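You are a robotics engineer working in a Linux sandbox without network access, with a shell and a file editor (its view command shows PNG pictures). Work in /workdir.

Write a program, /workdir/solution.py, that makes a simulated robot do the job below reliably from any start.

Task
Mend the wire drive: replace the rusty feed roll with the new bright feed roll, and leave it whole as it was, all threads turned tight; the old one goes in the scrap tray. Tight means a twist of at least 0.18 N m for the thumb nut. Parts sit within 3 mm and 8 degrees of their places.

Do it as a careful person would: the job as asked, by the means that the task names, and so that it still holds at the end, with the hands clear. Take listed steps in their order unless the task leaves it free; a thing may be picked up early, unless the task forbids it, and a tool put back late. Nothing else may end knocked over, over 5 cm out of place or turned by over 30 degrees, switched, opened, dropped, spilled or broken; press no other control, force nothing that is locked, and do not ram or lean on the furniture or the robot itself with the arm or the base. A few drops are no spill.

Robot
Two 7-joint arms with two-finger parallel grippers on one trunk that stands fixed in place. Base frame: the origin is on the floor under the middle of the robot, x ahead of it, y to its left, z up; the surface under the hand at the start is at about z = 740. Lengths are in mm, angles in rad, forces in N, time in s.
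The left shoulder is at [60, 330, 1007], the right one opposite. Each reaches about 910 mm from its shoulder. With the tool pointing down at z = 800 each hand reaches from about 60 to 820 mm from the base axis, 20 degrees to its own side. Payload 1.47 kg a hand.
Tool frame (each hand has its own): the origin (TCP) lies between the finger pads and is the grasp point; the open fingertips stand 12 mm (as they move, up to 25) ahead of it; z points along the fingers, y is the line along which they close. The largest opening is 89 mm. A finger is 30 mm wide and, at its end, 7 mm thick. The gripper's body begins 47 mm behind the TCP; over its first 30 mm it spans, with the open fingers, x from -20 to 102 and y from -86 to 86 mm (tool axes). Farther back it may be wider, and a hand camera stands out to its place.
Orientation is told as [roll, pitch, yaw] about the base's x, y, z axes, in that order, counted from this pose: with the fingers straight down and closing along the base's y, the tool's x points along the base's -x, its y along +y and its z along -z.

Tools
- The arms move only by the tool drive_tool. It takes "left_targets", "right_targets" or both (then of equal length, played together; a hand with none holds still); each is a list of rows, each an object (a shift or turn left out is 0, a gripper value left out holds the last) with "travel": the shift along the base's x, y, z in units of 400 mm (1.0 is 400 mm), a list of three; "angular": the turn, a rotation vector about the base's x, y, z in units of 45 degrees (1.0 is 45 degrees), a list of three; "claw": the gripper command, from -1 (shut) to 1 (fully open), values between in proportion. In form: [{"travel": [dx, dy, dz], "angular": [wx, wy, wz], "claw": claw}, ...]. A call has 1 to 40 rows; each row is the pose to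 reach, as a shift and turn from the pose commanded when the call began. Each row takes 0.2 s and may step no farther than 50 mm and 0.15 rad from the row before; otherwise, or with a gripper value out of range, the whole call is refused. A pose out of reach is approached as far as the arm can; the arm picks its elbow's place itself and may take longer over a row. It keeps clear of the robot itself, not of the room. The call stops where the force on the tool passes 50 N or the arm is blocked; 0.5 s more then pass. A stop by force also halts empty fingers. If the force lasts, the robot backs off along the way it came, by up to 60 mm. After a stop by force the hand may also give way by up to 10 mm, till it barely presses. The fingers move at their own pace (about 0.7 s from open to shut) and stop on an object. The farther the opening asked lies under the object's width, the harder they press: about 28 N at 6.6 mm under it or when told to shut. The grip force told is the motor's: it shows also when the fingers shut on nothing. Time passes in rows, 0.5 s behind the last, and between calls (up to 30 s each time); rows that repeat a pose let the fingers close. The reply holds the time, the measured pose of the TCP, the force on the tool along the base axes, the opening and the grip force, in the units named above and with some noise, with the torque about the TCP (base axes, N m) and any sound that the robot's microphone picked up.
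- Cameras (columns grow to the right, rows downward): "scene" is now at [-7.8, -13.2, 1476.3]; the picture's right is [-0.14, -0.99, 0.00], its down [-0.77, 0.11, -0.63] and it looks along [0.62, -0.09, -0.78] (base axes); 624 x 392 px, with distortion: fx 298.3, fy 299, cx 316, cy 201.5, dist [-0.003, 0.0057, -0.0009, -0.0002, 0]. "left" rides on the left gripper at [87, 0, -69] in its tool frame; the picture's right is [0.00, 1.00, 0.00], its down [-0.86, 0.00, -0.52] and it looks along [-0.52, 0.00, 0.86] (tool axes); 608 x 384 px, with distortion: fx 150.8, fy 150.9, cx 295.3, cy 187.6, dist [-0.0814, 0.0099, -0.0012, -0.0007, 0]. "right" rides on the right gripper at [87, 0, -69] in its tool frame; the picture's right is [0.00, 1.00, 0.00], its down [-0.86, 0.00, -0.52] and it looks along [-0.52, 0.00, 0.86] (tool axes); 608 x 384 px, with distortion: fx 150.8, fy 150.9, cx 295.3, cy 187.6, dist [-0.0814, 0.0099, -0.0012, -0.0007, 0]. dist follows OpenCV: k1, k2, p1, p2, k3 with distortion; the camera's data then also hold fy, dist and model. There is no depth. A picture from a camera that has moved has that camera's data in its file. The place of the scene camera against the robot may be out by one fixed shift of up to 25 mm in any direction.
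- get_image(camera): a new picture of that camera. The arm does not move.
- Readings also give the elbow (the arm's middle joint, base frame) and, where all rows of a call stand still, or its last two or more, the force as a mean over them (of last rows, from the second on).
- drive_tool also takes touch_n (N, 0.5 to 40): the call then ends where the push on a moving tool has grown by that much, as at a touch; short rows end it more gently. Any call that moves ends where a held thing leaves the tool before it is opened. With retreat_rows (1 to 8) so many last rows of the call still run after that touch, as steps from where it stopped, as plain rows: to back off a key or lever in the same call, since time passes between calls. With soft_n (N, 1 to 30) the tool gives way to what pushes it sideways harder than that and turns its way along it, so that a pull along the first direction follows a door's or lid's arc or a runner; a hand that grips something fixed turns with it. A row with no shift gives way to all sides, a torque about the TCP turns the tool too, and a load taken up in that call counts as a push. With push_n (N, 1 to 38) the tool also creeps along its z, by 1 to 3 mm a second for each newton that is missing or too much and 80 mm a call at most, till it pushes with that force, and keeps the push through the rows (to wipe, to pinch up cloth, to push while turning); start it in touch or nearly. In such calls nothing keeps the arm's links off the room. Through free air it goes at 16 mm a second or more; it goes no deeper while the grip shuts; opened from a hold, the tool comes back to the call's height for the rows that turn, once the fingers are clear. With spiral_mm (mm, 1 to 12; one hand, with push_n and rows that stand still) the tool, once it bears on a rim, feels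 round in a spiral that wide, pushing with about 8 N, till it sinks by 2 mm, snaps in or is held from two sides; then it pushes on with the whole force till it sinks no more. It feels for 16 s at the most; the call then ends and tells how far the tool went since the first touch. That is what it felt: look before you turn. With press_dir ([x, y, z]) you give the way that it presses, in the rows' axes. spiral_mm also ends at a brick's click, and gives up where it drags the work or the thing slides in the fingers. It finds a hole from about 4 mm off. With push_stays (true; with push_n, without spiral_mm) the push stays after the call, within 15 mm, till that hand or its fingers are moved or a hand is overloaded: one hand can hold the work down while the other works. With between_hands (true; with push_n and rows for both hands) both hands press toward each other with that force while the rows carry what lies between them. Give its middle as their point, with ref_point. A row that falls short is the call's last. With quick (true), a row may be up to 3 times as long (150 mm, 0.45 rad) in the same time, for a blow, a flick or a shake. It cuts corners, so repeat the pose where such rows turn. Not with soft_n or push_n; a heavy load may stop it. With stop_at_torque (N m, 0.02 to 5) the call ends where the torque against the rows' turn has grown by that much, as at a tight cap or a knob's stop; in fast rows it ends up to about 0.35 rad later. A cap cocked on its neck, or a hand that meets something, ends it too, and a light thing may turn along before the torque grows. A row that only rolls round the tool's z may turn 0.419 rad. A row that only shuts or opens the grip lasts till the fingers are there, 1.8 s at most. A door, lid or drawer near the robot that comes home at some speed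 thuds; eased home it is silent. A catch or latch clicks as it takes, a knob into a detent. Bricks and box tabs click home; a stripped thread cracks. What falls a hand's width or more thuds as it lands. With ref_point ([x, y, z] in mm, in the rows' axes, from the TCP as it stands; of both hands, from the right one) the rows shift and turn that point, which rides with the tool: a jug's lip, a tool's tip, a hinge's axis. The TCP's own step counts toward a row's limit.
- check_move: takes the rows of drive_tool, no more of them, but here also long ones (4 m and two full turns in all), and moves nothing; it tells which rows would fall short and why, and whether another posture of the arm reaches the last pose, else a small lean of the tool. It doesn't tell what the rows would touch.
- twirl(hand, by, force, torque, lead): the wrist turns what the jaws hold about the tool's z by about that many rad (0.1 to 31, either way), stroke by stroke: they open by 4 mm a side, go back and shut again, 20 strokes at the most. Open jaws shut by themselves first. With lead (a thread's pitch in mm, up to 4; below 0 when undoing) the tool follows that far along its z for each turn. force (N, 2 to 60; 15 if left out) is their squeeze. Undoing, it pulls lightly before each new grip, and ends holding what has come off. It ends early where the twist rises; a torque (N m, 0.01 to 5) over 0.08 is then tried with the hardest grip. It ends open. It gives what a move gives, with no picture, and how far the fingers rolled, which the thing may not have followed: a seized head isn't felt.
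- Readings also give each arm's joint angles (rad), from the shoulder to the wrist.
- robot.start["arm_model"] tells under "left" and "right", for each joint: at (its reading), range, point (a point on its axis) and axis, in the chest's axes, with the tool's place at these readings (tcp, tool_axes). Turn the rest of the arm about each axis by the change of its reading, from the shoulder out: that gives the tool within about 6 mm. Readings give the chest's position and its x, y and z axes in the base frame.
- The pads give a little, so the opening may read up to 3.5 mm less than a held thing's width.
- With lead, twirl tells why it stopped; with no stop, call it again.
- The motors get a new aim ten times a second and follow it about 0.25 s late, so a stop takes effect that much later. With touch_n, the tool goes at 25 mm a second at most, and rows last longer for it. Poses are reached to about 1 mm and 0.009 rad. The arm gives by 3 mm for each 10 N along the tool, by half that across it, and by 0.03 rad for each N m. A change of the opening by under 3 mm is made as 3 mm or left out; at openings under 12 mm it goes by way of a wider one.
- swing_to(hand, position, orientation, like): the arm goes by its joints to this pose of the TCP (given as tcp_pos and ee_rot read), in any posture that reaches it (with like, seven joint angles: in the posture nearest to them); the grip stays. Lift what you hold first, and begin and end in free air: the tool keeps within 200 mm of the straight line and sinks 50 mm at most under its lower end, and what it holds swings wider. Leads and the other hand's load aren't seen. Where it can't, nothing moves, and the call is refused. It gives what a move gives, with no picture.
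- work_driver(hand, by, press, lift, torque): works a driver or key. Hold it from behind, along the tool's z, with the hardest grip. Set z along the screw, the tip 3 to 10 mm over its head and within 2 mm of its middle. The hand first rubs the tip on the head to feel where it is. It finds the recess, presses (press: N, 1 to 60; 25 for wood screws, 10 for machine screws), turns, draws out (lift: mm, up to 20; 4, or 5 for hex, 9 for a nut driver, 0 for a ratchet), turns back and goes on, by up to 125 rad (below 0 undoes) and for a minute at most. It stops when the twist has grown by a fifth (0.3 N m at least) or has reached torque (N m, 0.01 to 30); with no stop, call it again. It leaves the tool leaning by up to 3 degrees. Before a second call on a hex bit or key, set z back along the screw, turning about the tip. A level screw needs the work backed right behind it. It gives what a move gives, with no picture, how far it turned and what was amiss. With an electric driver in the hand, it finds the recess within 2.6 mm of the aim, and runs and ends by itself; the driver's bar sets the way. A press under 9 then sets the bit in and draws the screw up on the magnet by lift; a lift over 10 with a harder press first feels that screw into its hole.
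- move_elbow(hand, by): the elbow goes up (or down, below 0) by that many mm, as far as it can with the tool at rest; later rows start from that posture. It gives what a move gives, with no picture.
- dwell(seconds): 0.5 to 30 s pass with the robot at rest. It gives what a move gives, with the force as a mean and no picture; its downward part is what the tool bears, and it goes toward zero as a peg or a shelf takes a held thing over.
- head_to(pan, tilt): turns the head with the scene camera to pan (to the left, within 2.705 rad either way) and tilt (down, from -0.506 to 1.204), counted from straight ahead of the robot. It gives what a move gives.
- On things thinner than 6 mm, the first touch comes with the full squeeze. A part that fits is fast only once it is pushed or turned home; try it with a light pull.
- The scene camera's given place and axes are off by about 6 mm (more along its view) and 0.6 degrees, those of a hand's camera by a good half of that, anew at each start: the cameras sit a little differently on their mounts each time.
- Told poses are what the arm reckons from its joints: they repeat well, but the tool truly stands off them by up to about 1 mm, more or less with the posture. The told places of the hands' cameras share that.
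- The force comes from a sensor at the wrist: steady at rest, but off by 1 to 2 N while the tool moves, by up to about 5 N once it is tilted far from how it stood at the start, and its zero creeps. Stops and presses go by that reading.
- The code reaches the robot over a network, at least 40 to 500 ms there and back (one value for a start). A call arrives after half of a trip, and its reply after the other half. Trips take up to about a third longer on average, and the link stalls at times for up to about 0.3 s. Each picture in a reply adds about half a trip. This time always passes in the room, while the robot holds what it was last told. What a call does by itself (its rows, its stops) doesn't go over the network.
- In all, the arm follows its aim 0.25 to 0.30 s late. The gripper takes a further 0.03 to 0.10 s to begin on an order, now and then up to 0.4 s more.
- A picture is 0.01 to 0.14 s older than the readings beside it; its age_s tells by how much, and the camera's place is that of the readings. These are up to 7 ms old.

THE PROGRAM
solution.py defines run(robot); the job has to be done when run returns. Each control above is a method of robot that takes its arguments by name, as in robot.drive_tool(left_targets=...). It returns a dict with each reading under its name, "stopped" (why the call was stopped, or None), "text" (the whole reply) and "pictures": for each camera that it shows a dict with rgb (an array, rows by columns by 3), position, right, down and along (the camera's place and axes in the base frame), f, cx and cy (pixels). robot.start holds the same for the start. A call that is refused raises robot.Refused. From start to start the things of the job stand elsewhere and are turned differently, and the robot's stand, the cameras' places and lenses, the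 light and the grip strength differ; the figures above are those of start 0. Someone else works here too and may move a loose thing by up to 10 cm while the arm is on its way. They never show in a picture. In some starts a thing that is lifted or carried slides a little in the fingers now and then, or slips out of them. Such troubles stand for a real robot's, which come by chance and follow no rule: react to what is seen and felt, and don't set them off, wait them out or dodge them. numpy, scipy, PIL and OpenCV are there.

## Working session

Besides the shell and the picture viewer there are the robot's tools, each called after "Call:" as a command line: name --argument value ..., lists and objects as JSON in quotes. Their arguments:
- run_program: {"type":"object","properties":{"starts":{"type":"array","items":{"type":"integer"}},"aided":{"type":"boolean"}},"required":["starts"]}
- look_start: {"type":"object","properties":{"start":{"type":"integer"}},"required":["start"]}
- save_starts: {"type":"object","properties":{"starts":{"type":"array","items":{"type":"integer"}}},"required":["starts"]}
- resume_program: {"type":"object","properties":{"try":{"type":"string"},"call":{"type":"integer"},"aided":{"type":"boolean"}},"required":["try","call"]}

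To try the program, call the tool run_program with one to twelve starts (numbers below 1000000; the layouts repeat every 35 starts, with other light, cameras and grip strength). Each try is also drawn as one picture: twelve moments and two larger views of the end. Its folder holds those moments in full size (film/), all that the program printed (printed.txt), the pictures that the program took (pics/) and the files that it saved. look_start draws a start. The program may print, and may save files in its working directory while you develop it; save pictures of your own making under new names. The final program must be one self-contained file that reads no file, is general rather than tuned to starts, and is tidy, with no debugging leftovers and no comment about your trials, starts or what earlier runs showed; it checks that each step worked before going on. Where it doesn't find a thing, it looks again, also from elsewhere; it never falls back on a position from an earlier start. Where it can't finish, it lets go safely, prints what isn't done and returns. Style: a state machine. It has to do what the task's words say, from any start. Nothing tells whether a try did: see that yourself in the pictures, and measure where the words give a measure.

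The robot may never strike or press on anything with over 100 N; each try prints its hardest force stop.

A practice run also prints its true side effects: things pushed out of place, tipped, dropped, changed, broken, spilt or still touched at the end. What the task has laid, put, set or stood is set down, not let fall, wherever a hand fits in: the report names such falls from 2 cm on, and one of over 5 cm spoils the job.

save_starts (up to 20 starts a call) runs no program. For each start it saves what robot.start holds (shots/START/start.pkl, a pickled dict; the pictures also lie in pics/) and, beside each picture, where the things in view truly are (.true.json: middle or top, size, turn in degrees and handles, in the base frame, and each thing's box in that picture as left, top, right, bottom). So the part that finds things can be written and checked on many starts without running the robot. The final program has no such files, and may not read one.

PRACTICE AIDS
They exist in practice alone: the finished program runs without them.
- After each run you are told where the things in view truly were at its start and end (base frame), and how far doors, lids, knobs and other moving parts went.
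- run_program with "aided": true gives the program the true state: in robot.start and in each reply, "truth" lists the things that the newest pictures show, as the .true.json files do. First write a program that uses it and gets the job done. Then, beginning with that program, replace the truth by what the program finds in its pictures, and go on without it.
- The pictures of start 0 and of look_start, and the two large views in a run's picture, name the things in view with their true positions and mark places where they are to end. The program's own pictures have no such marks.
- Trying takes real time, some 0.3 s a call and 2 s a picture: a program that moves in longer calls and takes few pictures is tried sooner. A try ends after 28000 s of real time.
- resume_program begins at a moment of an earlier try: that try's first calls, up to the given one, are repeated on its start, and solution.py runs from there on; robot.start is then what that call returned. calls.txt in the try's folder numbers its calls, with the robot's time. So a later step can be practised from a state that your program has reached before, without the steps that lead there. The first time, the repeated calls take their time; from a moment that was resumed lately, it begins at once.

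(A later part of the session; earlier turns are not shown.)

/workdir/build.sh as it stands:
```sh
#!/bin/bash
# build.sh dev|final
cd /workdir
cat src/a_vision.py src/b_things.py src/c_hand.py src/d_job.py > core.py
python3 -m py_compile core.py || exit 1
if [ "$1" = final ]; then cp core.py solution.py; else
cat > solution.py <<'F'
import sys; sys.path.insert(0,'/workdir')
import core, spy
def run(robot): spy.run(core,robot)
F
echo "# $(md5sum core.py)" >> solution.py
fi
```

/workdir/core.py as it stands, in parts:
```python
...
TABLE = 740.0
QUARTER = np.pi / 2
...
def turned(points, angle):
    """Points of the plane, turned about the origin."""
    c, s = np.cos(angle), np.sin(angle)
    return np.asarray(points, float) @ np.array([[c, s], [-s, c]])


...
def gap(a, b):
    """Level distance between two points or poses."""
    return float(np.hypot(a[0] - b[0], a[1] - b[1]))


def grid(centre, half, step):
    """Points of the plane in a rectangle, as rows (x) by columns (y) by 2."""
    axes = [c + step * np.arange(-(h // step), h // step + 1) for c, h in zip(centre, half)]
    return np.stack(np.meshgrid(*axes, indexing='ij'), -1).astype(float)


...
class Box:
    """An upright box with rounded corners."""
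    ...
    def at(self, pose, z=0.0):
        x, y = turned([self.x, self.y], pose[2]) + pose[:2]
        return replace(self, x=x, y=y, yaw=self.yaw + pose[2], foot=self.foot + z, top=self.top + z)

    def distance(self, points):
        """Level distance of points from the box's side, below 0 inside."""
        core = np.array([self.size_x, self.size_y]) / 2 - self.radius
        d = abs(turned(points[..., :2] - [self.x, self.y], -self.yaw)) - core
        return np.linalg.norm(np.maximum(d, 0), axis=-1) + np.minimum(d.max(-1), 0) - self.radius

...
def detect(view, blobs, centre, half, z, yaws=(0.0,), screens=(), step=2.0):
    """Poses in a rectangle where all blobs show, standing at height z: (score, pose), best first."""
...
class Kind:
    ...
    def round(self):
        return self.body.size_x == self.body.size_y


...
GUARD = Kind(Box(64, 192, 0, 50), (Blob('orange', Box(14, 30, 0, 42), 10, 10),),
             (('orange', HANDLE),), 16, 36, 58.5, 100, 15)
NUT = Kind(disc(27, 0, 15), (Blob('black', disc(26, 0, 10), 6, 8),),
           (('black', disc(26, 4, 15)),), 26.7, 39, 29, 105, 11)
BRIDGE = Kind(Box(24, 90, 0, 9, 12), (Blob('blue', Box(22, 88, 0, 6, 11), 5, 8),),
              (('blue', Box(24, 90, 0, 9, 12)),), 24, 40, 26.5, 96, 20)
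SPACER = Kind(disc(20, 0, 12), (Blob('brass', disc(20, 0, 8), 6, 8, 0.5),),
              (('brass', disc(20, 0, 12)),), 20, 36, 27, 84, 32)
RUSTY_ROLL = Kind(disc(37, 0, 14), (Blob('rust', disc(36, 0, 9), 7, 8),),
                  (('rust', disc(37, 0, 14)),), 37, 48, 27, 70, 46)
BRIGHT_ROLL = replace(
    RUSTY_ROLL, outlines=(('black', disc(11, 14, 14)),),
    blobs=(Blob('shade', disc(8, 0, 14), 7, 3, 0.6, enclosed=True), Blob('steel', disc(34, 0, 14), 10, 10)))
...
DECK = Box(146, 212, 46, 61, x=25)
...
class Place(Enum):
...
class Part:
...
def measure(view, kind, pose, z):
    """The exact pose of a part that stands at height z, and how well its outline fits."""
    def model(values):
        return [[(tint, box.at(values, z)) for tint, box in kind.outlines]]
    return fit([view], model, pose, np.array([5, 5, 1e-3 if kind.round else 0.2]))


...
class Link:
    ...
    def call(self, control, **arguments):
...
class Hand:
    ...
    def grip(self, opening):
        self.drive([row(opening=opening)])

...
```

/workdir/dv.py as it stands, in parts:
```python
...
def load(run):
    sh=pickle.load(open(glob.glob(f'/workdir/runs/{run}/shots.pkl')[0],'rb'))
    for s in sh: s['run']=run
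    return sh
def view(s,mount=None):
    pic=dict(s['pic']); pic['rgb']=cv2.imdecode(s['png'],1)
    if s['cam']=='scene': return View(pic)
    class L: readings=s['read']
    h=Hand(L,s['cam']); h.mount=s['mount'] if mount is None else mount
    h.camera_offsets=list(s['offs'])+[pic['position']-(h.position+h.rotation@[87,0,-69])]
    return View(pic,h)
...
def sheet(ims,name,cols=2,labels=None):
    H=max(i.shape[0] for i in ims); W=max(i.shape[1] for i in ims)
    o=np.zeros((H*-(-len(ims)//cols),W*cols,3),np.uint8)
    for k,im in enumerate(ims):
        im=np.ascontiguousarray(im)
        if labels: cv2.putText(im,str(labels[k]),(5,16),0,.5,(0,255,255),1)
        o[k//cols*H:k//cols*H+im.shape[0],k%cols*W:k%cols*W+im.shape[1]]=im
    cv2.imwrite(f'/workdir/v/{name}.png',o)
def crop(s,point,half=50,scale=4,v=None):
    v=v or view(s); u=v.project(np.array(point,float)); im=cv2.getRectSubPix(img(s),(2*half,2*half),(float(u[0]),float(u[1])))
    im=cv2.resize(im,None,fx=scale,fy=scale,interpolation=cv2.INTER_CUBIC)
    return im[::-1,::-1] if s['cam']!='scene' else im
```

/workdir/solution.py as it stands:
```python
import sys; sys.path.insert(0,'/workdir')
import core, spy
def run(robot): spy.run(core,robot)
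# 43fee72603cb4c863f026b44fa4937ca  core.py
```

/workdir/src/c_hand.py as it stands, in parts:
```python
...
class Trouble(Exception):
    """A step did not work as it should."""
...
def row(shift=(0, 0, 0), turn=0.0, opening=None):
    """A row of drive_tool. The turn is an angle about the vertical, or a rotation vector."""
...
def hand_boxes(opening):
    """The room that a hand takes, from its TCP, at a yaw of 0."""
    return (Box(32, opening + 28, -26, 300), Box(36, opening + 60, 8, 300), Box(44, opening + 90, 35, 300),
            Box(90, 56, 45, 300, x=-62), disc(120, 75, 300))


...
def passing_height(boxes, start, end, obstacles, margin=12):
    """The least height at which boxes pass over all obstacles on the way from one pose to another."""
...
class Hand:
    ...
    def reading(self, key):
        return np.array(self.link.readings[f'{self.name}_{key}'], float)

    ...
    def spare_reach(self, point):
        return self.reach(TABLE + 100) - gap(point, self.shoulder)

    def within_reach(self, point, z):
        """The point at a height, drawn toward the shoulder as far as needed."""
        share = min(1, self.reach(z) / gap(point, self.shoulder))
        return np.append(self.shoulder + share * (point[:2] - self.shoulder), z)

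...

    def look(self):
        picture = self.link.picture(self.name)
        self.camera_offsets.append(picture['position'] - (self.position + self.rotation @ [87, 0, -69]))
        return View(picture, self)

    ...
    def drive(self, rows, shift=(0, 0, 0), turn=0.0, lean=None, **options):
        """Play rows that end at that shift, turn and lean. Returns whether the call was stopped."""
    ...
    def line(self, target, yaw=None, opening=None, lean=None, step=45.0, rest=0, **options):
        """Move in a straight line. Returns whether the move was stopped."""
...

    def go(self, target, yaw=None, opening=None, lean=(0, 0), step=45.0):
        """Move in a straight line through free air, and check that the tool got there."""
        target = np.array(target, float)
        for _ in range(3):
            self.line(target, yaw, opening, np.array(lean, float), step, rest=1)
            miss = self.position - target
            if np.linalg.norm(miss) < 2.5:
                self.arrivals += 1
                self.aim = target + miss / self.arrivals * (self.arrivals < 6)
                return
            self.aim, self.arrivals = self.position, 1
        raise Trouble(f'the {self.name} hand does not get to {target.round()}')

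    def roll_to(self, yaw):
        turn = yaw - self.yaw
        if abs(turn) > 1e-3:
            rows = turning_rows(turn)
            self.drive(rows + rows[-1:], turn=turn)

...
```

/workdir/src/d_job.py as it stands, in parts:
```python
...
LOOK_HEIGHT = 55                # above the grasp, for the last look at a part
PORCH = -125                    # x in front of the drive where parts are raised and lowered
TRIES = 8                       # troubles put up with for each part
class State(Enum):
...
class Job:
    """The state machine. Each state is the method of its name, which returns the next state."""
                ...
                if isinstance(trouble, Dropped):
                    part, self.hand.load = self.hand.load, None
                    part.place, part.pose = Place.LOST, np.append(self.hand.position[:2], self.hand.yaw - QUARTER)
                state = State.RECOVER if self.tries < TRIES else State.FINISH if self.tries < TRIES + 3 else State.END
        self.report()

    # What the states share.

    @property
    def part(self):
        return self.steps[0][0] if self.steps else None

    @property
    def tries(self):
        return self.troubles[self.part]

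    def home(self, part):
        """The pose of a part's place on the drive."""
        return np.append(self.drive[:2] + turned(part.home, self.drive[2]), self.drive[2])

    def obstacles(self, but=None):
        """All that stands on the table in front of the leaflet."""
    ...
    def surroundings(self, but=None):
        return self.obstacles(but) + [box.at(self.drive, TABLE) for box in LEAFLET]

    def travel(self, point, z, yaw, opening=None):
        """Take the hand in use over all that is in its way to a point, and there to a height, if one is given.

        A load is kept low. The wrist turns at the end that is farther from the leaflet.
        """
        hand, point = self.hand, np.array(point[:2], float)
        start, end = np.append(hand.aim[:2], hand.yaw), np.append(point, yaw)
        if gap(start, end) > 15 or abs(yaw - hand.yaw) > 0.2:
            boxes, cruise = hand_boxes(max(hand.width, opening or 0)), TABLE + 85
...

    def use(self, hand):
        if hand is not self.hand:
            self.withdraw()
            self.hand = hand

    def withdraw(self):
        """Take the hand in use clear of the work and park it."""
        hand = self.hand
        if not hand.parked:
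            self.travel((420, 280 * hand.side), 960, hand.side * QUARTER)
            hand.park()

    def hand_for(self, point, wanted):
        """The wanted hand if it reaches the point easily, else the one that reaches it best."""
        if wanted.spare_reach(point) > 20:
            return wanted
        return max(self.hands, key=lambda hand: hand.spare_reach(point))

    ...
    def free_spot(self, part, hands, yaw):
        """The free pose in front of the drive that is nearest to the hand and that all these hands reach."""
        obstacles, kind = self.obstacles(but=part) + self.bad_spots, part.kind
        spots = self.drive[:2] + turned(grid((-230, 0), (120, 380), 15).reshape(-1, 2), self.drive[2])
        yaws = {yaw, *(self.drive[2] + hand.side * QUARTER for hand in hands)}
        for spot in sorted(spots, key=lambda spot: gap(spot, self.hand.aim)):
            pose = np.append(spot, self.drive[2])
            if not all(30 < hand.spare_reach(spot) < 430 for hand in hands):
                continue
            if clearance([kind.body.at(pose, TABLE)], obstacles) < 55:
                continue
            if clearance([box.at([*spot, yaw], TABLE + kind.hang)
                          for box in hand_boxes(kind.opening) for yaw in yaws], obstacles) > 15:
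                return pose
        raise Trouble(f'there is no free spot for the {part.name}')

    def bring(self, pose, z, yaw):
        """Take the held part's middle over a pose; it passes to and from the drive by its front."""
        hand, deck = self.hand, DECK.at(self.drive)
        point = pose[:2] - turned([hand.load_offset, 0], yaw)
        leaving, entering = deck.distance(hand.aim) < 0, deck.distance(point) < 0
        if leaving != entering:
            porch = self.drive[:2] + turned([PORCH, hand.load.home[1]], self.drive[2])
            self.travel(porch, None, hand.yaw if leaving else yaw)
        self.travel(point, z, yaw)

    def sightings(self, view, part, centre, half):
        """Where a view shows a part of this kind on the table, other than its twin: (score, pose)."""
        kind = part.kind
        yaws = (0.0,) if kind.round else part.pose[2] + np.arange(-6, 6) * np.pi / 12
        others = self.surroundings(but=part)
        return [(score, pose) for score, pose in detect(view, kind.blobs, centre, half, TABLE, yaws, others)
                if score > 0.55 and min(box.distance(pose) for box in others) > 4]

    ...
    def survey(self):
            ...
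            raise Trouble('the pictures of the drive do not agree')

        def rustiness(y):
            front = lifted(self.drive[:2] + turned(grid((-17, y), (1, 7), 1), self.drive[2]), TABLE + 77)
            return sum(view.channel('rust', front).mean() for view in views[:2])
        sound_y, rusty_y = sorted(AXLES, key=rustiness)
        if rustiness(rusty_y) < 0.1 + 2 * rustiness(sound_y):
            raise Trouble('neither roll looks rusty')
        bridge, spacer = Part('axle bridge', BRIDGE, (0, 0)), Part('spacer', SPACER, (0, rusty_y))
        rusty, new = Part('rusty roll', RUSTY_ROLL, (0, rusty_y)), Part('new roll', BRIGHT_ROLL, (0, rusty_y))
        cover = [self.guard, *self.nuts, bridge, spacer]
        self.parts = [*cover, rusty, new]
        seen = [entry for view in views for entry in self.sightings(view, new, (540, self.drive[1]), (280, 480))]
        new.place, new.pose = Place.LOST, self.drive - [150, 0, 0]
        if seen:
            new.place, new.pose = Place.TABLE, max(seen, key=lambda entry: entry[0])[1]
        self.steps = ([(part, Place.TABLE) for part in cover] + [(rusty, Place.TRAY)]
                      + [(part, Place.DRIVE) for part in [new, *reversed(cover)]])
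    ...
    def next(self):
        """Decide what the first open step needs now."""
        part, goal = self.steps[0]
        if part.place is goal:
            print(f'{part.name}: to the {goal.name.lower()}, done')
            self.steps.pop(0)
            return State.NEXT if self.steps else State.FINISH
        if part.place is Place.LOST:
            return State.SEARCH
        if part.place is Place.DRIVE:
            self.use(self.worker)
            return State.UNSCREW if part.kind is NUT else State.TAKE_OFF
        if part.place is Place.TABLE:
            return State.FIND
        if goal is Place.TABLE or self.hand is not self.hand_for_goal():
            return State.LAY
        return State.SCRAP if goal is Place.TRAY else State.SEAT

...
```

```bash
cd /workdir; cat > t12.py <<'E'
from dv import *
import sys
def tr(s,key):
    return [o for o in s['truth'] if key in o['name']]
ims=[];lab=[]
for run,n,key,kind in (('020_start37',207,'rusty',RUSTY_ROLL),('020_start40',223,'bright',BRIGHT_ROLL),('020_start48',231,'spacer',SPACER),('020_start10',206,'bright',BRIGHT_ROLL),('020_start46',413,'guard',GUARD),('020_start14',281,'nut',NUT)):
    s=[s for s in load(run) if s['n']==n][0]; v=view(s)
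    o=min(tr(s,key),key=lambda o:gap(o['centre'],v.tool[0])); c=np.array(o['centre'])
    f=detect(v,kind.blobs,v.tool[0][:2],(130,130),TABLE,(0.,) if kind.round else np.arange(-6,6)*np.pi/12)
    print(run,o['centre'],o['yaw'],o['tilt'],v.tool[0],[(round(a,2),b) for a,b in f[:3]])
    p,q=measure(v,kind,f[0][1] if f else np.append(c[:2],0),TABLE); print('    ',p,q)
    ims.append(crop(s,c,50 if kind is not GUARD else 100,4 if kind is not GUARD else 2,v)); lab.append(run)
sheet(ims,'a',3,lab)
E
python3 t12.py
```

```text
020_start37 [408.0, 170.0, 747.0] -90.0 0 [407.8 169.6 822.4] [(np.float64(1.14), array([407.8, 171.6,   0. ]))]
     [407.62 170.94   0.  ] 0.47368421052631576
020_start40 [586.0, 296.0, 747.0] -141.0 0 [584.  295.3 821.7] [(np.float64(1.43), array([492. , 265.3,   0. ])), (np.float64(0.45), array([582. , 297.3,   0. ])), (np.float64(0.42), array([664. , 171.3,   0. ]))]
     [490.93 264.61  -0.  ] 0.35
020_start48 [358.0, -19.0, 746.0] -90.0 0 [358.3 -19.2 823. ] [(np.float64(1.04), array([358.3, -17.2,   0. ]))]
     [358.72 -14.65  -0.  ] 0.5
020_start10 [675.0, 124.0, 747.0] -139.0 0 [672.1 121.9 822. ] [(np.float64(1.26), array([558.1,  69.9,   0. ])), (np.float64(0.51), array([650.1,  -8.1,   0. ])), (np.float64(0.36), array([672.1, 127.9,   0. ]))]
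     [558.35  71.8   -0.  ] 0.4
020_start46 [505.0, 50.0, 763.0] -98.0 47 [491.8  51.5 853.6] [(np.float64(1.18), array([491.8 ,  51.5 ,  -0.26]))]
     [490.55  51.98  -0.15] 0.375
020_start14 [551.0, -12.0, 754.0] 145.0 52 [550.2  -9.9 823.3] [(np.float64(1.08), array([556.2, 114.1,   0. ]))]
     [556.85 115.05  -0.  ] 0.9807692307692307
```

View /workdir/v/a.png

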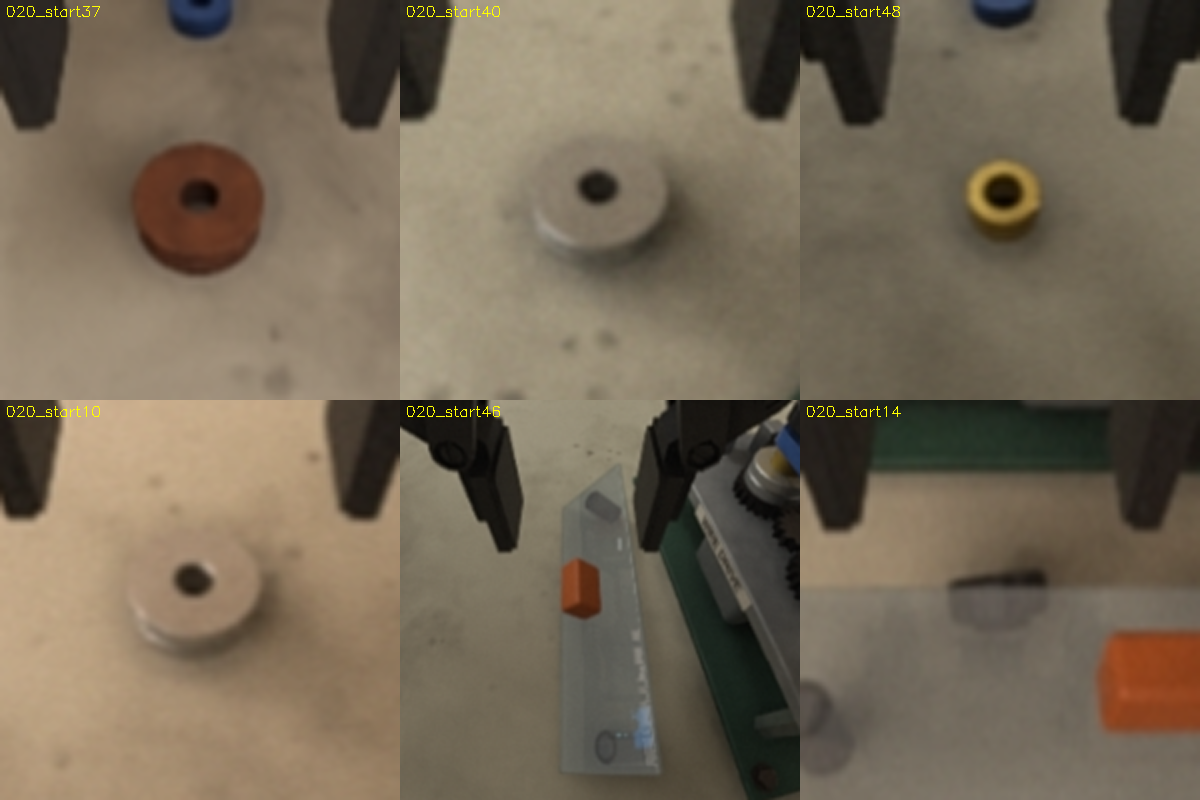

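```bash
cd /workdir; cat kin.py | head -40; python3 - <<'E'
from dv import *
for run in ('020_start35','020_start43','020_start14'):
    for s in load(run):
        if s['cam']!='scene' and s['state']!='survey':
            c=s['cam']; print(run[-2:],s['n'],c[0],np.array(s['read'][c+'_tcp_pos']).round(),np.array(s['read'][c+'_joint angles']),np.array(s['read'][c+'_elbow']).round())
import pickle
st=pickle.load(open(glob.glob('shots/*/start.pkl')[0],'rb'))
print([j['range'] for j in st['arm_model']['left']['joints']] if 'joints' in st['arm_model']['left'] else st['arm_model']['left'])
E
grep -m2 "out of reach" runs/020_start35/log.txt | cut -c150-600;  grep -m2 -B2 "out of reach" runs/020_start14/log.txt | cut -c1-400
```

```text
import pickle,numpy as np
from scipy.spatial.transform import Rotation as R
from scipy.optimize import least_squares
np.set_printoptions(precision=2,suppress=True,linewidth=200)
S=pickle.load(open('/workdir/shots/0/start.pkl','rb'))
def fk(side,q):
    m=S['arm_model'][side]; Rm=np.eye(3); t=np.zeros(3); pts=[]
    for a,p,q0,qi in zip(m['axis'],m['point'],m['at'],q):
        a=np.array(a);p=np.array(p); pts.append(Rm@p+t+[0,0,1007])
        r=R.from_rotvec(a/np.linalg.norm(a)*(qi-q0)).as_matrix()
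        t=t+Rm@(p-r@p); Rm=Rm@r
    return Rm@m['tcp']+t+[0,0,1007], Rm@np.array(m['tool_axes']).T, np.array(pts)
35 165 l [388. 124. 930.] [ 2.77  0.38 -2.26  2.39  0.34  1.02 -2.66] [   4.  264. 1292.]
35 169 l [386. 121. 824.] [ 2.4   0.09 -1.81  2.53  0.14  0.64 -1.11] [  86.  284. 1300.]
43 206 r [ 465. -171.  822.] [ 0.12  0.13  0.26  2.36 -0.06  0.66 -1.15] [ 145. -307. 1291.]
43 213 r [ 603. -162.  900.] [ 0.1   0.39  0.23  1.73 -0.11  1.03 -1.2 ] [ 218. -302. 1258.]
43 224 l [430. 256. 822.] [ 0.07 -0.05  0.13  2.57  0.01  0.62 -1.39] [  97.  321. 1302.]
43 238 l [405. -82. 822.] [ 0.55  0.43  0.36  1.95 -0.21  0.79 -0.56] [ 192.  229. 1254.]
43 252 l [359.  99. 821.] [ 0.25 -0.05  0.41  2.57  0.03  0.61 -0.94] [  88.  301. 1302.]
43 266 l [479. -80. 824.] [ 0.48  0.57  0.35  1.72 -0.25  0.89 -0.64] [ 230.  222. 1226.]
43 324 l [507. 310. 823.] [-0.14  0.16  0.19  2.31 -0.05  0.68 -1.48] [ 158.  334. 1288.]
43 385 l [463.  85. 853.] [ 0.15  0.17  0.4   2.2  -0.09  0.79 -0.95] [ 154.  295. 1287.]
14 198 r [ 662. -316.  900.] [ 0.01  0.5   0.01  1.56 -0.01  1.08 -1.54] [ 246. -327. 1239.]
14 201 r [ 639. -311.  900.] [ 0.01  0.42  0.03  1.68 -0.01  1.04 -1.53] [ 228. -327. 1253.]
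14 210 l [754. 187. 822.] [ 0.17  1.08  0.07  0.8  -0.07  1.26 -2.65] [ 338.  278. 1099.]
14 224 r [498. 190. 822.] [ 0.65  0.93  0.39  1.12 -0.34  1.15 -0.55] [ 259. -155. 1142.]
14 238 r [ 484. -215.  821.] [-0.11  0.14  0.38  2.35 -0.09  0.66 -1.24] [ 152. -321. 1290.]
14 252 r [408. -50. 822.] [ 0.17  0.18  0.51  2.31 -0.14  0.68 -0.79] [ 151. -288. 1287.]
14 266 r [ 558. -214.  824.] [-0.12  0.35  0.36  2.06 -0.18  0.76 -1.22] [ 208. -329. 1265.]
14 278 r [638. -82. 930.] [-0.02  0.66  0.62  1.33 -0.38  1.26 -2.33] [ 274. -303. 1212.]
14 281 r [550. -10. 823.] [ 0.04  0.65  0.65  1.7  -0.47  0.95 -2.27] [ 270. -289. 1214.]
14 284 r [550. -10. 930.] [ 0.04  0.5   0.68  1.59 -0.34  1.17 -2.15] [ 236. -291. 1244.]
14 286 r [430. -11. 929.] [-0.07  0.14  0.81  2.04 -0.12  1.01 -2.14] [ 139. -297. 1292.]
14 290 r [240.  -9. 824.] [-0.01 -0.16  1.09  2.59  0.24  0.64 -0.69] [  38. -283. 1300.]
14 293 r [224.  56. 824.] [ 0.02  0.18  1.15  2.41 -0.26  0.68 -0.21] [ 134. -281. 1291.]
14 296 r [210. 107. 824.] [ 0.26  0.36  1.    2.24 -0.44  0.76 -0.01] [ 174. -255. 1271.]
14 299 r [201. 150. 824.] [ 0.42  0.47  0.92  2.08 -0.52  0.83  0.08] [ 191. -226. 1253.]
14 302 r [198. 188. 824.] [ 0.54  0.58  0.86  1.93 -0.56  0.9   0.12] [ 201. -199. 1234.]
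{'at': [0.68993, -0.27716, -0.0747, 1.73695, -0.02077, 1.6811, -2.52567], 'range': [[-3.05433, 3.05433], [-2.02458, 2.05949], [-3.05433, 3.05433], [-0.05236, 3.15905], [-3.05433, 3.05433], [-1.65806, 3.10669], [-3.05433, 3.05433]], 'point': [[60.0, 330.0, 0.0], [60.0, 330.0, 0.0], [-1.8, 381.0, 281.8], [39.5, 352.0, 296.1], [311.3, 161.6, 410.9], [311.3, 161.6, 410.9], [373.4, 117.7, 313.9]], 'axis': [[0.0, 0.0, -1.0], [0.6365, 0.7713, 0.0], [0.211, -0.1742, -0.9618], [0.5793, 0.8148, -0.0204], [-0.8114, 0.5741, -0.1101], [0.5776, 0.8163, 0.0001], [-0.0001, -0.0001, 1.0]], 'slides': [False, False, False, False, False, False, False], 'tcp': [373.4, 117.7, 164.1], 'tool_axes': [[-1.0, -0.0001, -0.0001], [-0.0001, 1.0, 0.0001], [0.0001, 0.0001, -1.0]]}
t of reach, approached as far as the arm can: row 5 (row 5: joint 1 at its end (1 is at the shoulder); short by 20.0 mm and 0.0 rad)

## SEARCH right thumb nut
304 R t494  4r d[-10.  30.  46.] a0.38 c89 -> [187.5, 217.5, 929.7] [0.0, 0.004, -1.192] F [0.3, 0.1, -0.1] Tz 0.0 w 88.8 j7 -0.3 
305 R t494  4r d[0. 0. 0.] a0.99 -> [187.9, 217.2, 929.6] [0.0, 0.003, -1.007] F [0.1, 0.3, 0.2] Tz 0.0 w 88.8 j7 -0.5 right hand out of reach, approached as far as the arm can: row 1 (row 1: the arm would meet the other arm; short by 0.0 mm and 0.157 rad)
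!! TROUBLE the right arm was stopped: out of reach
```

```bash
cd /workdir; cat > ed.py <<'E'
class Ed:
    def __init__(s,p): s.p='/workdir/src/'+p; s.s=open(s.p).read()
    def rep(s,a,b):
        assert s.s.count(a)==1,(s.s.count(a),a); s.s=s.s.replace(a,b); return s
    def between(s,a,b,new):
        i=s.s.index(a); j=s.s.index(b,i+1); s.s=s.s[:i]+new+s.s[j:]; return s
    def save(s): open(s.p,'w').write(s.s)
E
python3 - <<'E'
from ed import Ed
e=Ed('c_hand.py')
e.between("    def go(self, target","    def roll_to",'''    def arrive(self, target, lean=(0, 0)):
        """Check that a move through free air has ended at its target, and make up for what is missing."""
        for _ in range(3):
            miss = self.position - target
            if np.linalg.norm(miss) < 2.5:
                self.arrivals += 1
                self.aim = target + miss / self.arrivals * (self.arrivals < 6)
                return
            self.aim, self.arrivals = self.position, 1
            self.line(target, rest=1)
        raise Trouble(f'the {self.name} hand does not get to {target.round()}')

    def go(self, target, yaw=None, opening=None, lean=(0, 0)):
        """Move in a straight line through free air."""
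        self.line(target, yaw, opening, np.array(lean, float), rest=1)
        self.arrive(target)

    def follow(self, poses, opening=None):
        """Move upright through free air from one [x, y, z, yaw] to the next, resting briefly at each.

        The fingers take the new opening once the first pose is reached.
        """
        if self.lean.any():
            self.go(poses[0][:3])
        track = [(np.append(self.aim, self.yaw), None)]
        for index, pose in enumerate(poses):
            last = track[-1][0]
            length, turn = np.linalg.norm((pose - last)[:3]), abs(pose - last)[3]
            count = int(np.ceil(max(length / (30 if self.load else 45), turn / (0.14 if length > 0.3 else 0.41)) - 0.01))
            if count or pose is poses[-1]:
                track += [(between, opening if index else None) for between in [*np.linspace(last, pose, count + 1)[1:], pose]]
        for first in range(1, len(track), 40):
            steps = [(pose - np.append(self.aim, self.yaw), claw) for pose, claw in track[first:first + 40]]
            self.drive([row(step[:3], step[3], claw) for step, claw in steps], steps[-1][0][:3], steps[-1][0][3])
        self.arrive(poses[-1][:3])

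''')
e.rep("def arrive(self, target, lean=(0, 0)):","def arrive(self, target):")
e.rep('''    def look(self):''','''    @property
    def twisted(self):
        """Whether the shoulder has wound itself toward the end of its range."""
        return abs(self.reading('joint angles')[0]) > 1.4

    def look(self):''')
e.save()
e=Ed('d_job.py')
e.between("    def travel(self","    def use(self",'''    def route(self, start, point, z, yaw, opening):
        """Poses that lead the hand in use over all that is in its way to a point, and to a height if one is given.

        A load is kept low. The wrist turns at the end that is farther from the leaflet.
        """
        hand, here, there = self.hand, start[[0, 1, 3]], np.append(point[:2], yaw)
        if gap(here, there) < 15 and abs(yaw - start[3]) < 0.2:
            return [start, np.insert(there, 2, z or start[2])]
        boxes, cruise = hand_boxes(opening), TABLE + 85
        if hand.load:
            boxes += (hand.load.kind.body.at([0, 0, QUARTER], -hand.load.kind.hang),)
            cruise = TABLE + hand.load.kind.hang + 25
        on_the_way = np.clip(yaw - start[3], *np.array([-0.14, 0.14]) * (1 + gap(here, there) / 45))
        legs = [here, here, there, there]
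        if here[0] < there[0]:
            legs[1] = np.append(here[:2], yaw - on_the_way)
        else:
            legs[2] = np.append(there[:2], here[2] + on_the_way)
        obstacles = self.obstacles()
        cruise = max(cruise, *(passing_height(boxes, a, b, obstacles) for a, b in zip(legs, legs[1:])))
        heights = [cruise] * 4 if hand.load else [max(cruise, start[2])] * 2 + [max(cruise, z)] * 2
        poses = [np.append(hand.within_reach(leg, height), leg[2]) for leg, height in zip(legs, heights)]
        return poses + [np.insert(there, 2, z or cruise)]

    def travel(self, point, z, yaw, opening=None):
        hand = self.hand
        hand.follow(self.route(hand.pose, point, z, yaw, max(hand.width, opening or 0)), opening)

''')
e.between("    def bring(self","    def sightings",'''    def bring(self, pose, z, yaw):
        """Take the held part's middle over a pose; it passes to and from the drive by its front."""
        hand, deck = self.hand, DECK.at(self.drive)
        point, poses = pose[:2] - turned([hand.load_offset, 0], yaw), [hand.pose]
        leaving, entering = deck.distance(hand.aim) < 0, deck.distance(point) < 0
        if leaving != entering:
            porch = self.drive[:2] + turned([PORCH, hand.load.home[1]], self.drive[2])
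            poses = self.route(hand.pose, porch, None, hand.yaw if leaving else yaw, hand.width)
        hand.follow(poses + self.route(poses[-1], point, z, yaw, hand.width))

''')
e.rep("PORCH = -125 ","PORCH = -105 ")
e.rep("""obstacles, kind = self.obstacles(but=part) + self.bad_spots, part.kind
        spots = self.drive[:2] + turned(grid((-230, 0), (120, 380), 15).reshape(-1, 2), self.drive[2])""",
"""obstacles, kind = self.surroundings(but=part) + self.bad_spots, part.kind
        spots = self.drive[:2] + turned(grid((-170, 0), (180, 380), 15).reshape(-1, 2), self.drive[2])""")
e.rep("30 < hand.spare_reach(spot) < 430 for","30 < hand.spare_reach(spot) < 285 for")
e.rep("The free pose in front of the drive that","The free pose on the table that")
e.rep("""        if part.place is Place.LOST:
            return State.SEARCH
""","""        if self.hand.twisted and not self.hand.load:
            self.withdraw()
        if part.place is Place.LOST:
            return State.SEARCH
""")
e.save()
e=Ed('c_hand.py')
e.rep('''    @property
    def rotation(self):''','''    @property
    def pose(self):
        return np.append(self.aim, self.yaw)

    @property
    def rotation(self):''')
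e.rep("track = [(np.append(self.aim, self.yaw), None)]","track = [(self.pose, None)]")
e.rep("(pose - np.append(self.aim, self.yaw), claw)","(pose - self.pose, claw)")
e.save()
E
./build.sh dev
cat > t13.py <<'E'
# offline: where do parts get laid for each layout?
from dv import *
import json
class R:
    Refused=Exception
    start={}
lay={}
for f in glob.glob('shots/*/pics/000_scene.true.json')+glob.glob('shots/*/000_scene.true.json'):
    n=int(f.split('/')[1]); T=json.load(open(f)); T=T if isinstance(T,list) else T.get('things',T)
    lay[n%35]=T
import matplotlib; matplotlib.use('Agg'); import matplotlib.pyplot as plt
fig,ax=plt.subplots(3,4,figsize=(14,9)); k=0
for n in sorted(lay):
    T=lay[n]; g=[o for o in T if 'guard' in o['name']]; r=[o for o in T if 'bright' in o['name'] and o['centre'][2]<760]
    if not g or not r: print(n,'no'); continue
    j=Job(R); j.drive=np.array([g[0]['centre'][0]+8,g[0]['centre'][1],0.]); j.tray=j.drive+[-30,-260,0]
    j.worker=j.hand=h=max(j.hands,key=lambda h:h.spare_reach(j.drive))
    bridge, spacer = Part('axle bridge', BRIDGE, (0, 0)), Part('spacer', SPACER, (0, -33)); rusty,new=Part('rusty roll', RUSTY_ROLL, (0,-33)), Part('new roll', BRIGHT_ROLL, (0, -33))
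    new.place,new.pose=Place.TABLE,np.array([*r[0]['centre'][:2],0.]); cover=[j.guard,*j.nuts,bridge,spacer]; j.parts=cover+[rusty,new]
    out=[]
    for p in cover+[rusty]:
        h.aim=np.append(j.home(p)[:2],890); p.place=Place.HAND
        hs={h, j.hand_for(j.tray,h)} if p is rusty else {h}
        if p is rusty and len(hs)==1: p.place=Place.TRAY; continue
        p.pose=j.free_spot(p,hs,h.side*QUARTER); p.place=Place.TABLE; out.append((p.pose[:2]-j.drive[:2]).astype(int).tolist())
    nh=j.hand_for(new.pose,h)
    if nh is not h:
        j.hand=nh; nh.aim=np.append(new.pose[:2],770); out.append(('relay',(j.free_spot(new,{h,nh},nh.side*QUARTER)[:2]-j.drive[:2]).astype(int).tolist()))
    print(n,h.name[0],j.drive[:2],out)
E
sed -i '/matplotlib/d; /plt.subplots/d' t13.py; python3 t13.py | sed 's/, /,/g'
```

```text
Traceback (most recent call last):
  File "/workdir/t13.py", line 23, in <module>
    p.pose=j.free_spot(p,hs,h.side*QUARTER); p.place=Place.TABLE; out.append((p.pose[:2]-j.drive[:2]).astype(int).tolist())
           ~~~~~~~~~~~^^^^^^^^^^^^^^^^^^^^^
  File "/workdir/core.py", line 833, in free_spot
    raise Trouble(f'there is no free spot for the {part.name}')
core.Trouble: there is no free spot for the rusty roll
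```

```bash
cd /workdir; python3 - <<'E'
from ed import Ed
e=Ed('d_job.py')
e.rep("30 < hand.spare_reach(spot) < 285 for","30 < hand.spare_reach(spot) < 430 for")
e.rep("""        for spot in sorted(spots, key=lambda spot: gap(spot, self.hand.aim)):
""","""
        def effort(spot):
            cramp = sum(max(hand.spare_reach(spot) - 280, 0) for hand in hands)
            return gap(spot, self.hand.aim) + 4 * cramp
        for spot in sorted(spots, key=effort):
""")
e.save()
E
./build.sh dev;  python3 t13.py | sed 's/, /,/g' | awk 'NR%2==1'
```

```text
0 l [618.  50.] [[-170,-90],[-95,180],[-155,-255],[-5,240],[-275,-60],[-230,75]]
2 l [668.  50.] [[-155,-60],[-95,180],[-155,-225],[-5,240],[-260,-30],[-260,-120]]
4 l [618.   0.] [[-155,0],[-155,165],[-140,-165],[10,240],[-230,-150],[-260,-15]]
6 l [618.  50.] [[-155,0],[-95,180],[-140,-165],[-5,240],[-230,-150],[-260,-45]]
8 l [618. 100.] [[-155,-15],[-95,180],[-155,-180],[-5,240],[-260,-90],[-155,-270]]
10 r [ 668. -100.] [[-155,0],[-110,165],[-140,-165],[-260,30],[-170,-240],('relay',[-140,255])]
12 l [618. 200.] [[-170,-120],[-125,105],[-95,195],[-5,240],[-155,-285]]
14 r [668. -50.] [[-155,0],[-110,165],[-140,-165],[-260,0],[-170,-240],('relay',[-170,240])]
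16 r [668. -50.] [[-155,-30],[-215,135],[-155,-195],[-260,0],[-155,-285]]
18 l [668.  50.] [[-155,0],[-5,240],[-140,-165],[-260,0],[-230,-150],[-185,-240]]
20 l [618.   0.] [[-155,0],[-110,165],[-140,-165],[-260,0],[-230,-150],[-185,210]]
22 l [618. 100.] [[-230,-60],[-125,45],[-125,-135],[-125,165],[-155,-210],[-155,-300]]
24 l [668.  50.] [[-200,0],[-125,150],[-125,-150],[-5,240],[-155,-225],[-230,-180]]
26 l [618. 100.] [[-170,-165],[-125,90],[-95,180],[-5,240],[-275,-105],[-275,-15]]
28 l [668.  50.] [[-155,0],[-110,165],[-140,-165],[-260,0],[-230,-150],[-185,-240]]
30 l [618.  50.] [[-155,0],[-110,165],[-140,-165],[-260,-45],[-230,-150],[-155,-255]]
32 r [668. -50.] [[-155,150],[-125,-120],[-215,-90],[-260,15],[-155,-195]]
34 l [618.   0.] [[-155,0],[-110,165],[-140,-165],[-260,0],[-230,-150],[-185,210]]
```

```bash
cd /workdir; python3 - <<'E'
from ed import Ed
e=Ed('d_job.py')
e.rep("""obstacles, kind = self.surroundings(but=part) + self.bad_spots, part.kind
""","""lane = Box(100, 110, 0, 5, 30, x=PORCH).at(self.drive, TABLE)
        obstacles, kind = self.surroundings(but=part) + self.bad_spots + [lane], part.kind
""")
e.save()
E
./build.sh dev;  python3 t13.py > o.txt; wc -l o.txt; cat o.txt| sed 's/, /,/g' | awk 'NR%4==2'
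cat > drop.py <<'E'
"""experiment: drop each part on its way off the drive, then take pictures of where it went"""
import sys; sys.path.insert(0,'/workdir')
import core, spy, numpy as np
from core import *
def run(robot):
    rng=np.random.default_rng(int(abs(robot.start['left_tcp_pos'][0]*1000+robot.start['right_tcp_pos'][1]*77))%100000+SEED)
    def prepare(sp,job):
        def lay():
            hand,part=job.hand,job.part; kind=part.kind; home=job.home(part)
            zc=max(hand.aim[2],931 if kind is GUARD else 900)
            hand.go(np.append(hand.aim[:2],zc))
            x=-rng.uniform(0,105) if kind is not GUARD else -rng.uniform(25,130); moving=rng.random()<0.7
            if rng.random()<0.3 and kind is not GUARD: x=-rng.uniform(3,30)
            hand.load=None; op=kind.width+8
            if moving:   # drop while moving toward or away from the axle
                sgn=rng.choice([-1,1]); x0=min(x-sgn*25,30) 
                hand.go(hand.aim+[x0,0,0]); rows=[row((sgn*15*k,0,0),0,op) for k in (1,2,3)]; hand.drive(rows,(sgn*45,0,0))
            else:
                hand.go(hand.aim+[x,0,0]); hand.grip(op)
            job.link.call('dwell',seconds=2)
            part.place=Place.TRAY
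            job.travel(hand.within_reach(job.drive[:2]+[-40,0],935),935,0.2*hand.side,89); hand.look()
            key={'finger guard':'guard','axle bridge':'bridge','spacer':'spacer','rusty roll':'rusty'}.get(part.name,'nut')
            known=[np.array(k) for k in job.known]+[np.append(job.home(n)[:2],853) for n in job.nuts if n.place is Place.DRIVE]+[np.append(job.drive[:2]+[0,33],830)]
            T=[o for o in sp.truth if key in o['name'] and all(np.linalg.norm(o['centre']-k)>4 for k in known)]
            if not T:
                print(key,'%.0f'%x,'unseen'); job.steps.pop(0); return State.NEXT
            o=T[0]; c=np.array(o['centre']); job.known.append(c)
            print(key,'%.0f%s'%(x,'m' if moving else ''),(c-[*job.drive[:2],740]).round().astype(int).tolist(),o['tilt'],end='; ')
            sp.state='drop'
            z=max(c[2]+90,905 if c[0]-job.drive[0]>-150 else 0, 930 if kind is GUARD else 0)
            if gap(c,hand.shoulder)<760 and c[0]<job.drive[0]+60:
                for q in (1,2,3,4):
                    job.travel(hand.within_reach(np.minimum(c[:2],[job.drive[0],9999]),z),z,hand.side*(q*QUARTER-0.9),89); hand.look(); sp.shots[-1]['target']=o
            job.steps.pop(0)
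            if c[2]>790 and kind in(GUARD,BRIDGE) or (gap(c,home)<6 and c[2]>800 and kind is not NUT) or (gap(c,home)<6 and c[2]>800) or kind is RUSTY_ROLL: job.steps.clear(); return State.END
            if c[2]<790: part.place,part.pose=Place.TABLE,np.append(c[:2],np.radians(o['yaw']+90))
            return State.NEXT
        job.known=[]; job.lay=lay; job.scrap=lay
    spy.run(core,robot,prepare)
E
(echo "SEED=0"; cat drop.py) > solution.py
```

```text
35 o.txt
1 l [668. 100.] [[-245,-30],[-95,180],[-125,-135],[-5,240],[-155,-210],[-200,-285]]
5 l [618. 100.] [[-245,-75],[-125,135],[-125,-135],[-125,255],[-155,-210],[-155,-300]]
9 l [668.  50.] [[-245,0],[-140,135],[-125,-135],[10,240],[-155,-210],[-245,-180]]
13 l [618. 100.] [[-245,-75],[-95,195],[-125,-135],[-5,240],[-155,-210],[-155,-300]]
17 l [618.   0.] [[-245,-45],[-110,165],[-125,-135],[-5,240],[-155,-210],[-200,150]]
21 l [618.   0.] [[-245,0],[-125,135],[-125,-135],[-80,240],[-155,-210],[-170,210]]
25 l [668. 150.] [[-155,210],[-5,240],[-125,-135],[-215,-105],[-155,-210],[-155,-300]]
29 l [618.   0.] [[-245,0],[-5,240],[-125,-135],[-200,-210],[-275,-165],[-200,180]]
33 r [618. -50.] [[-245,45],[-125,135],[-110,225],[-200,240],[-155,-195]]
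```

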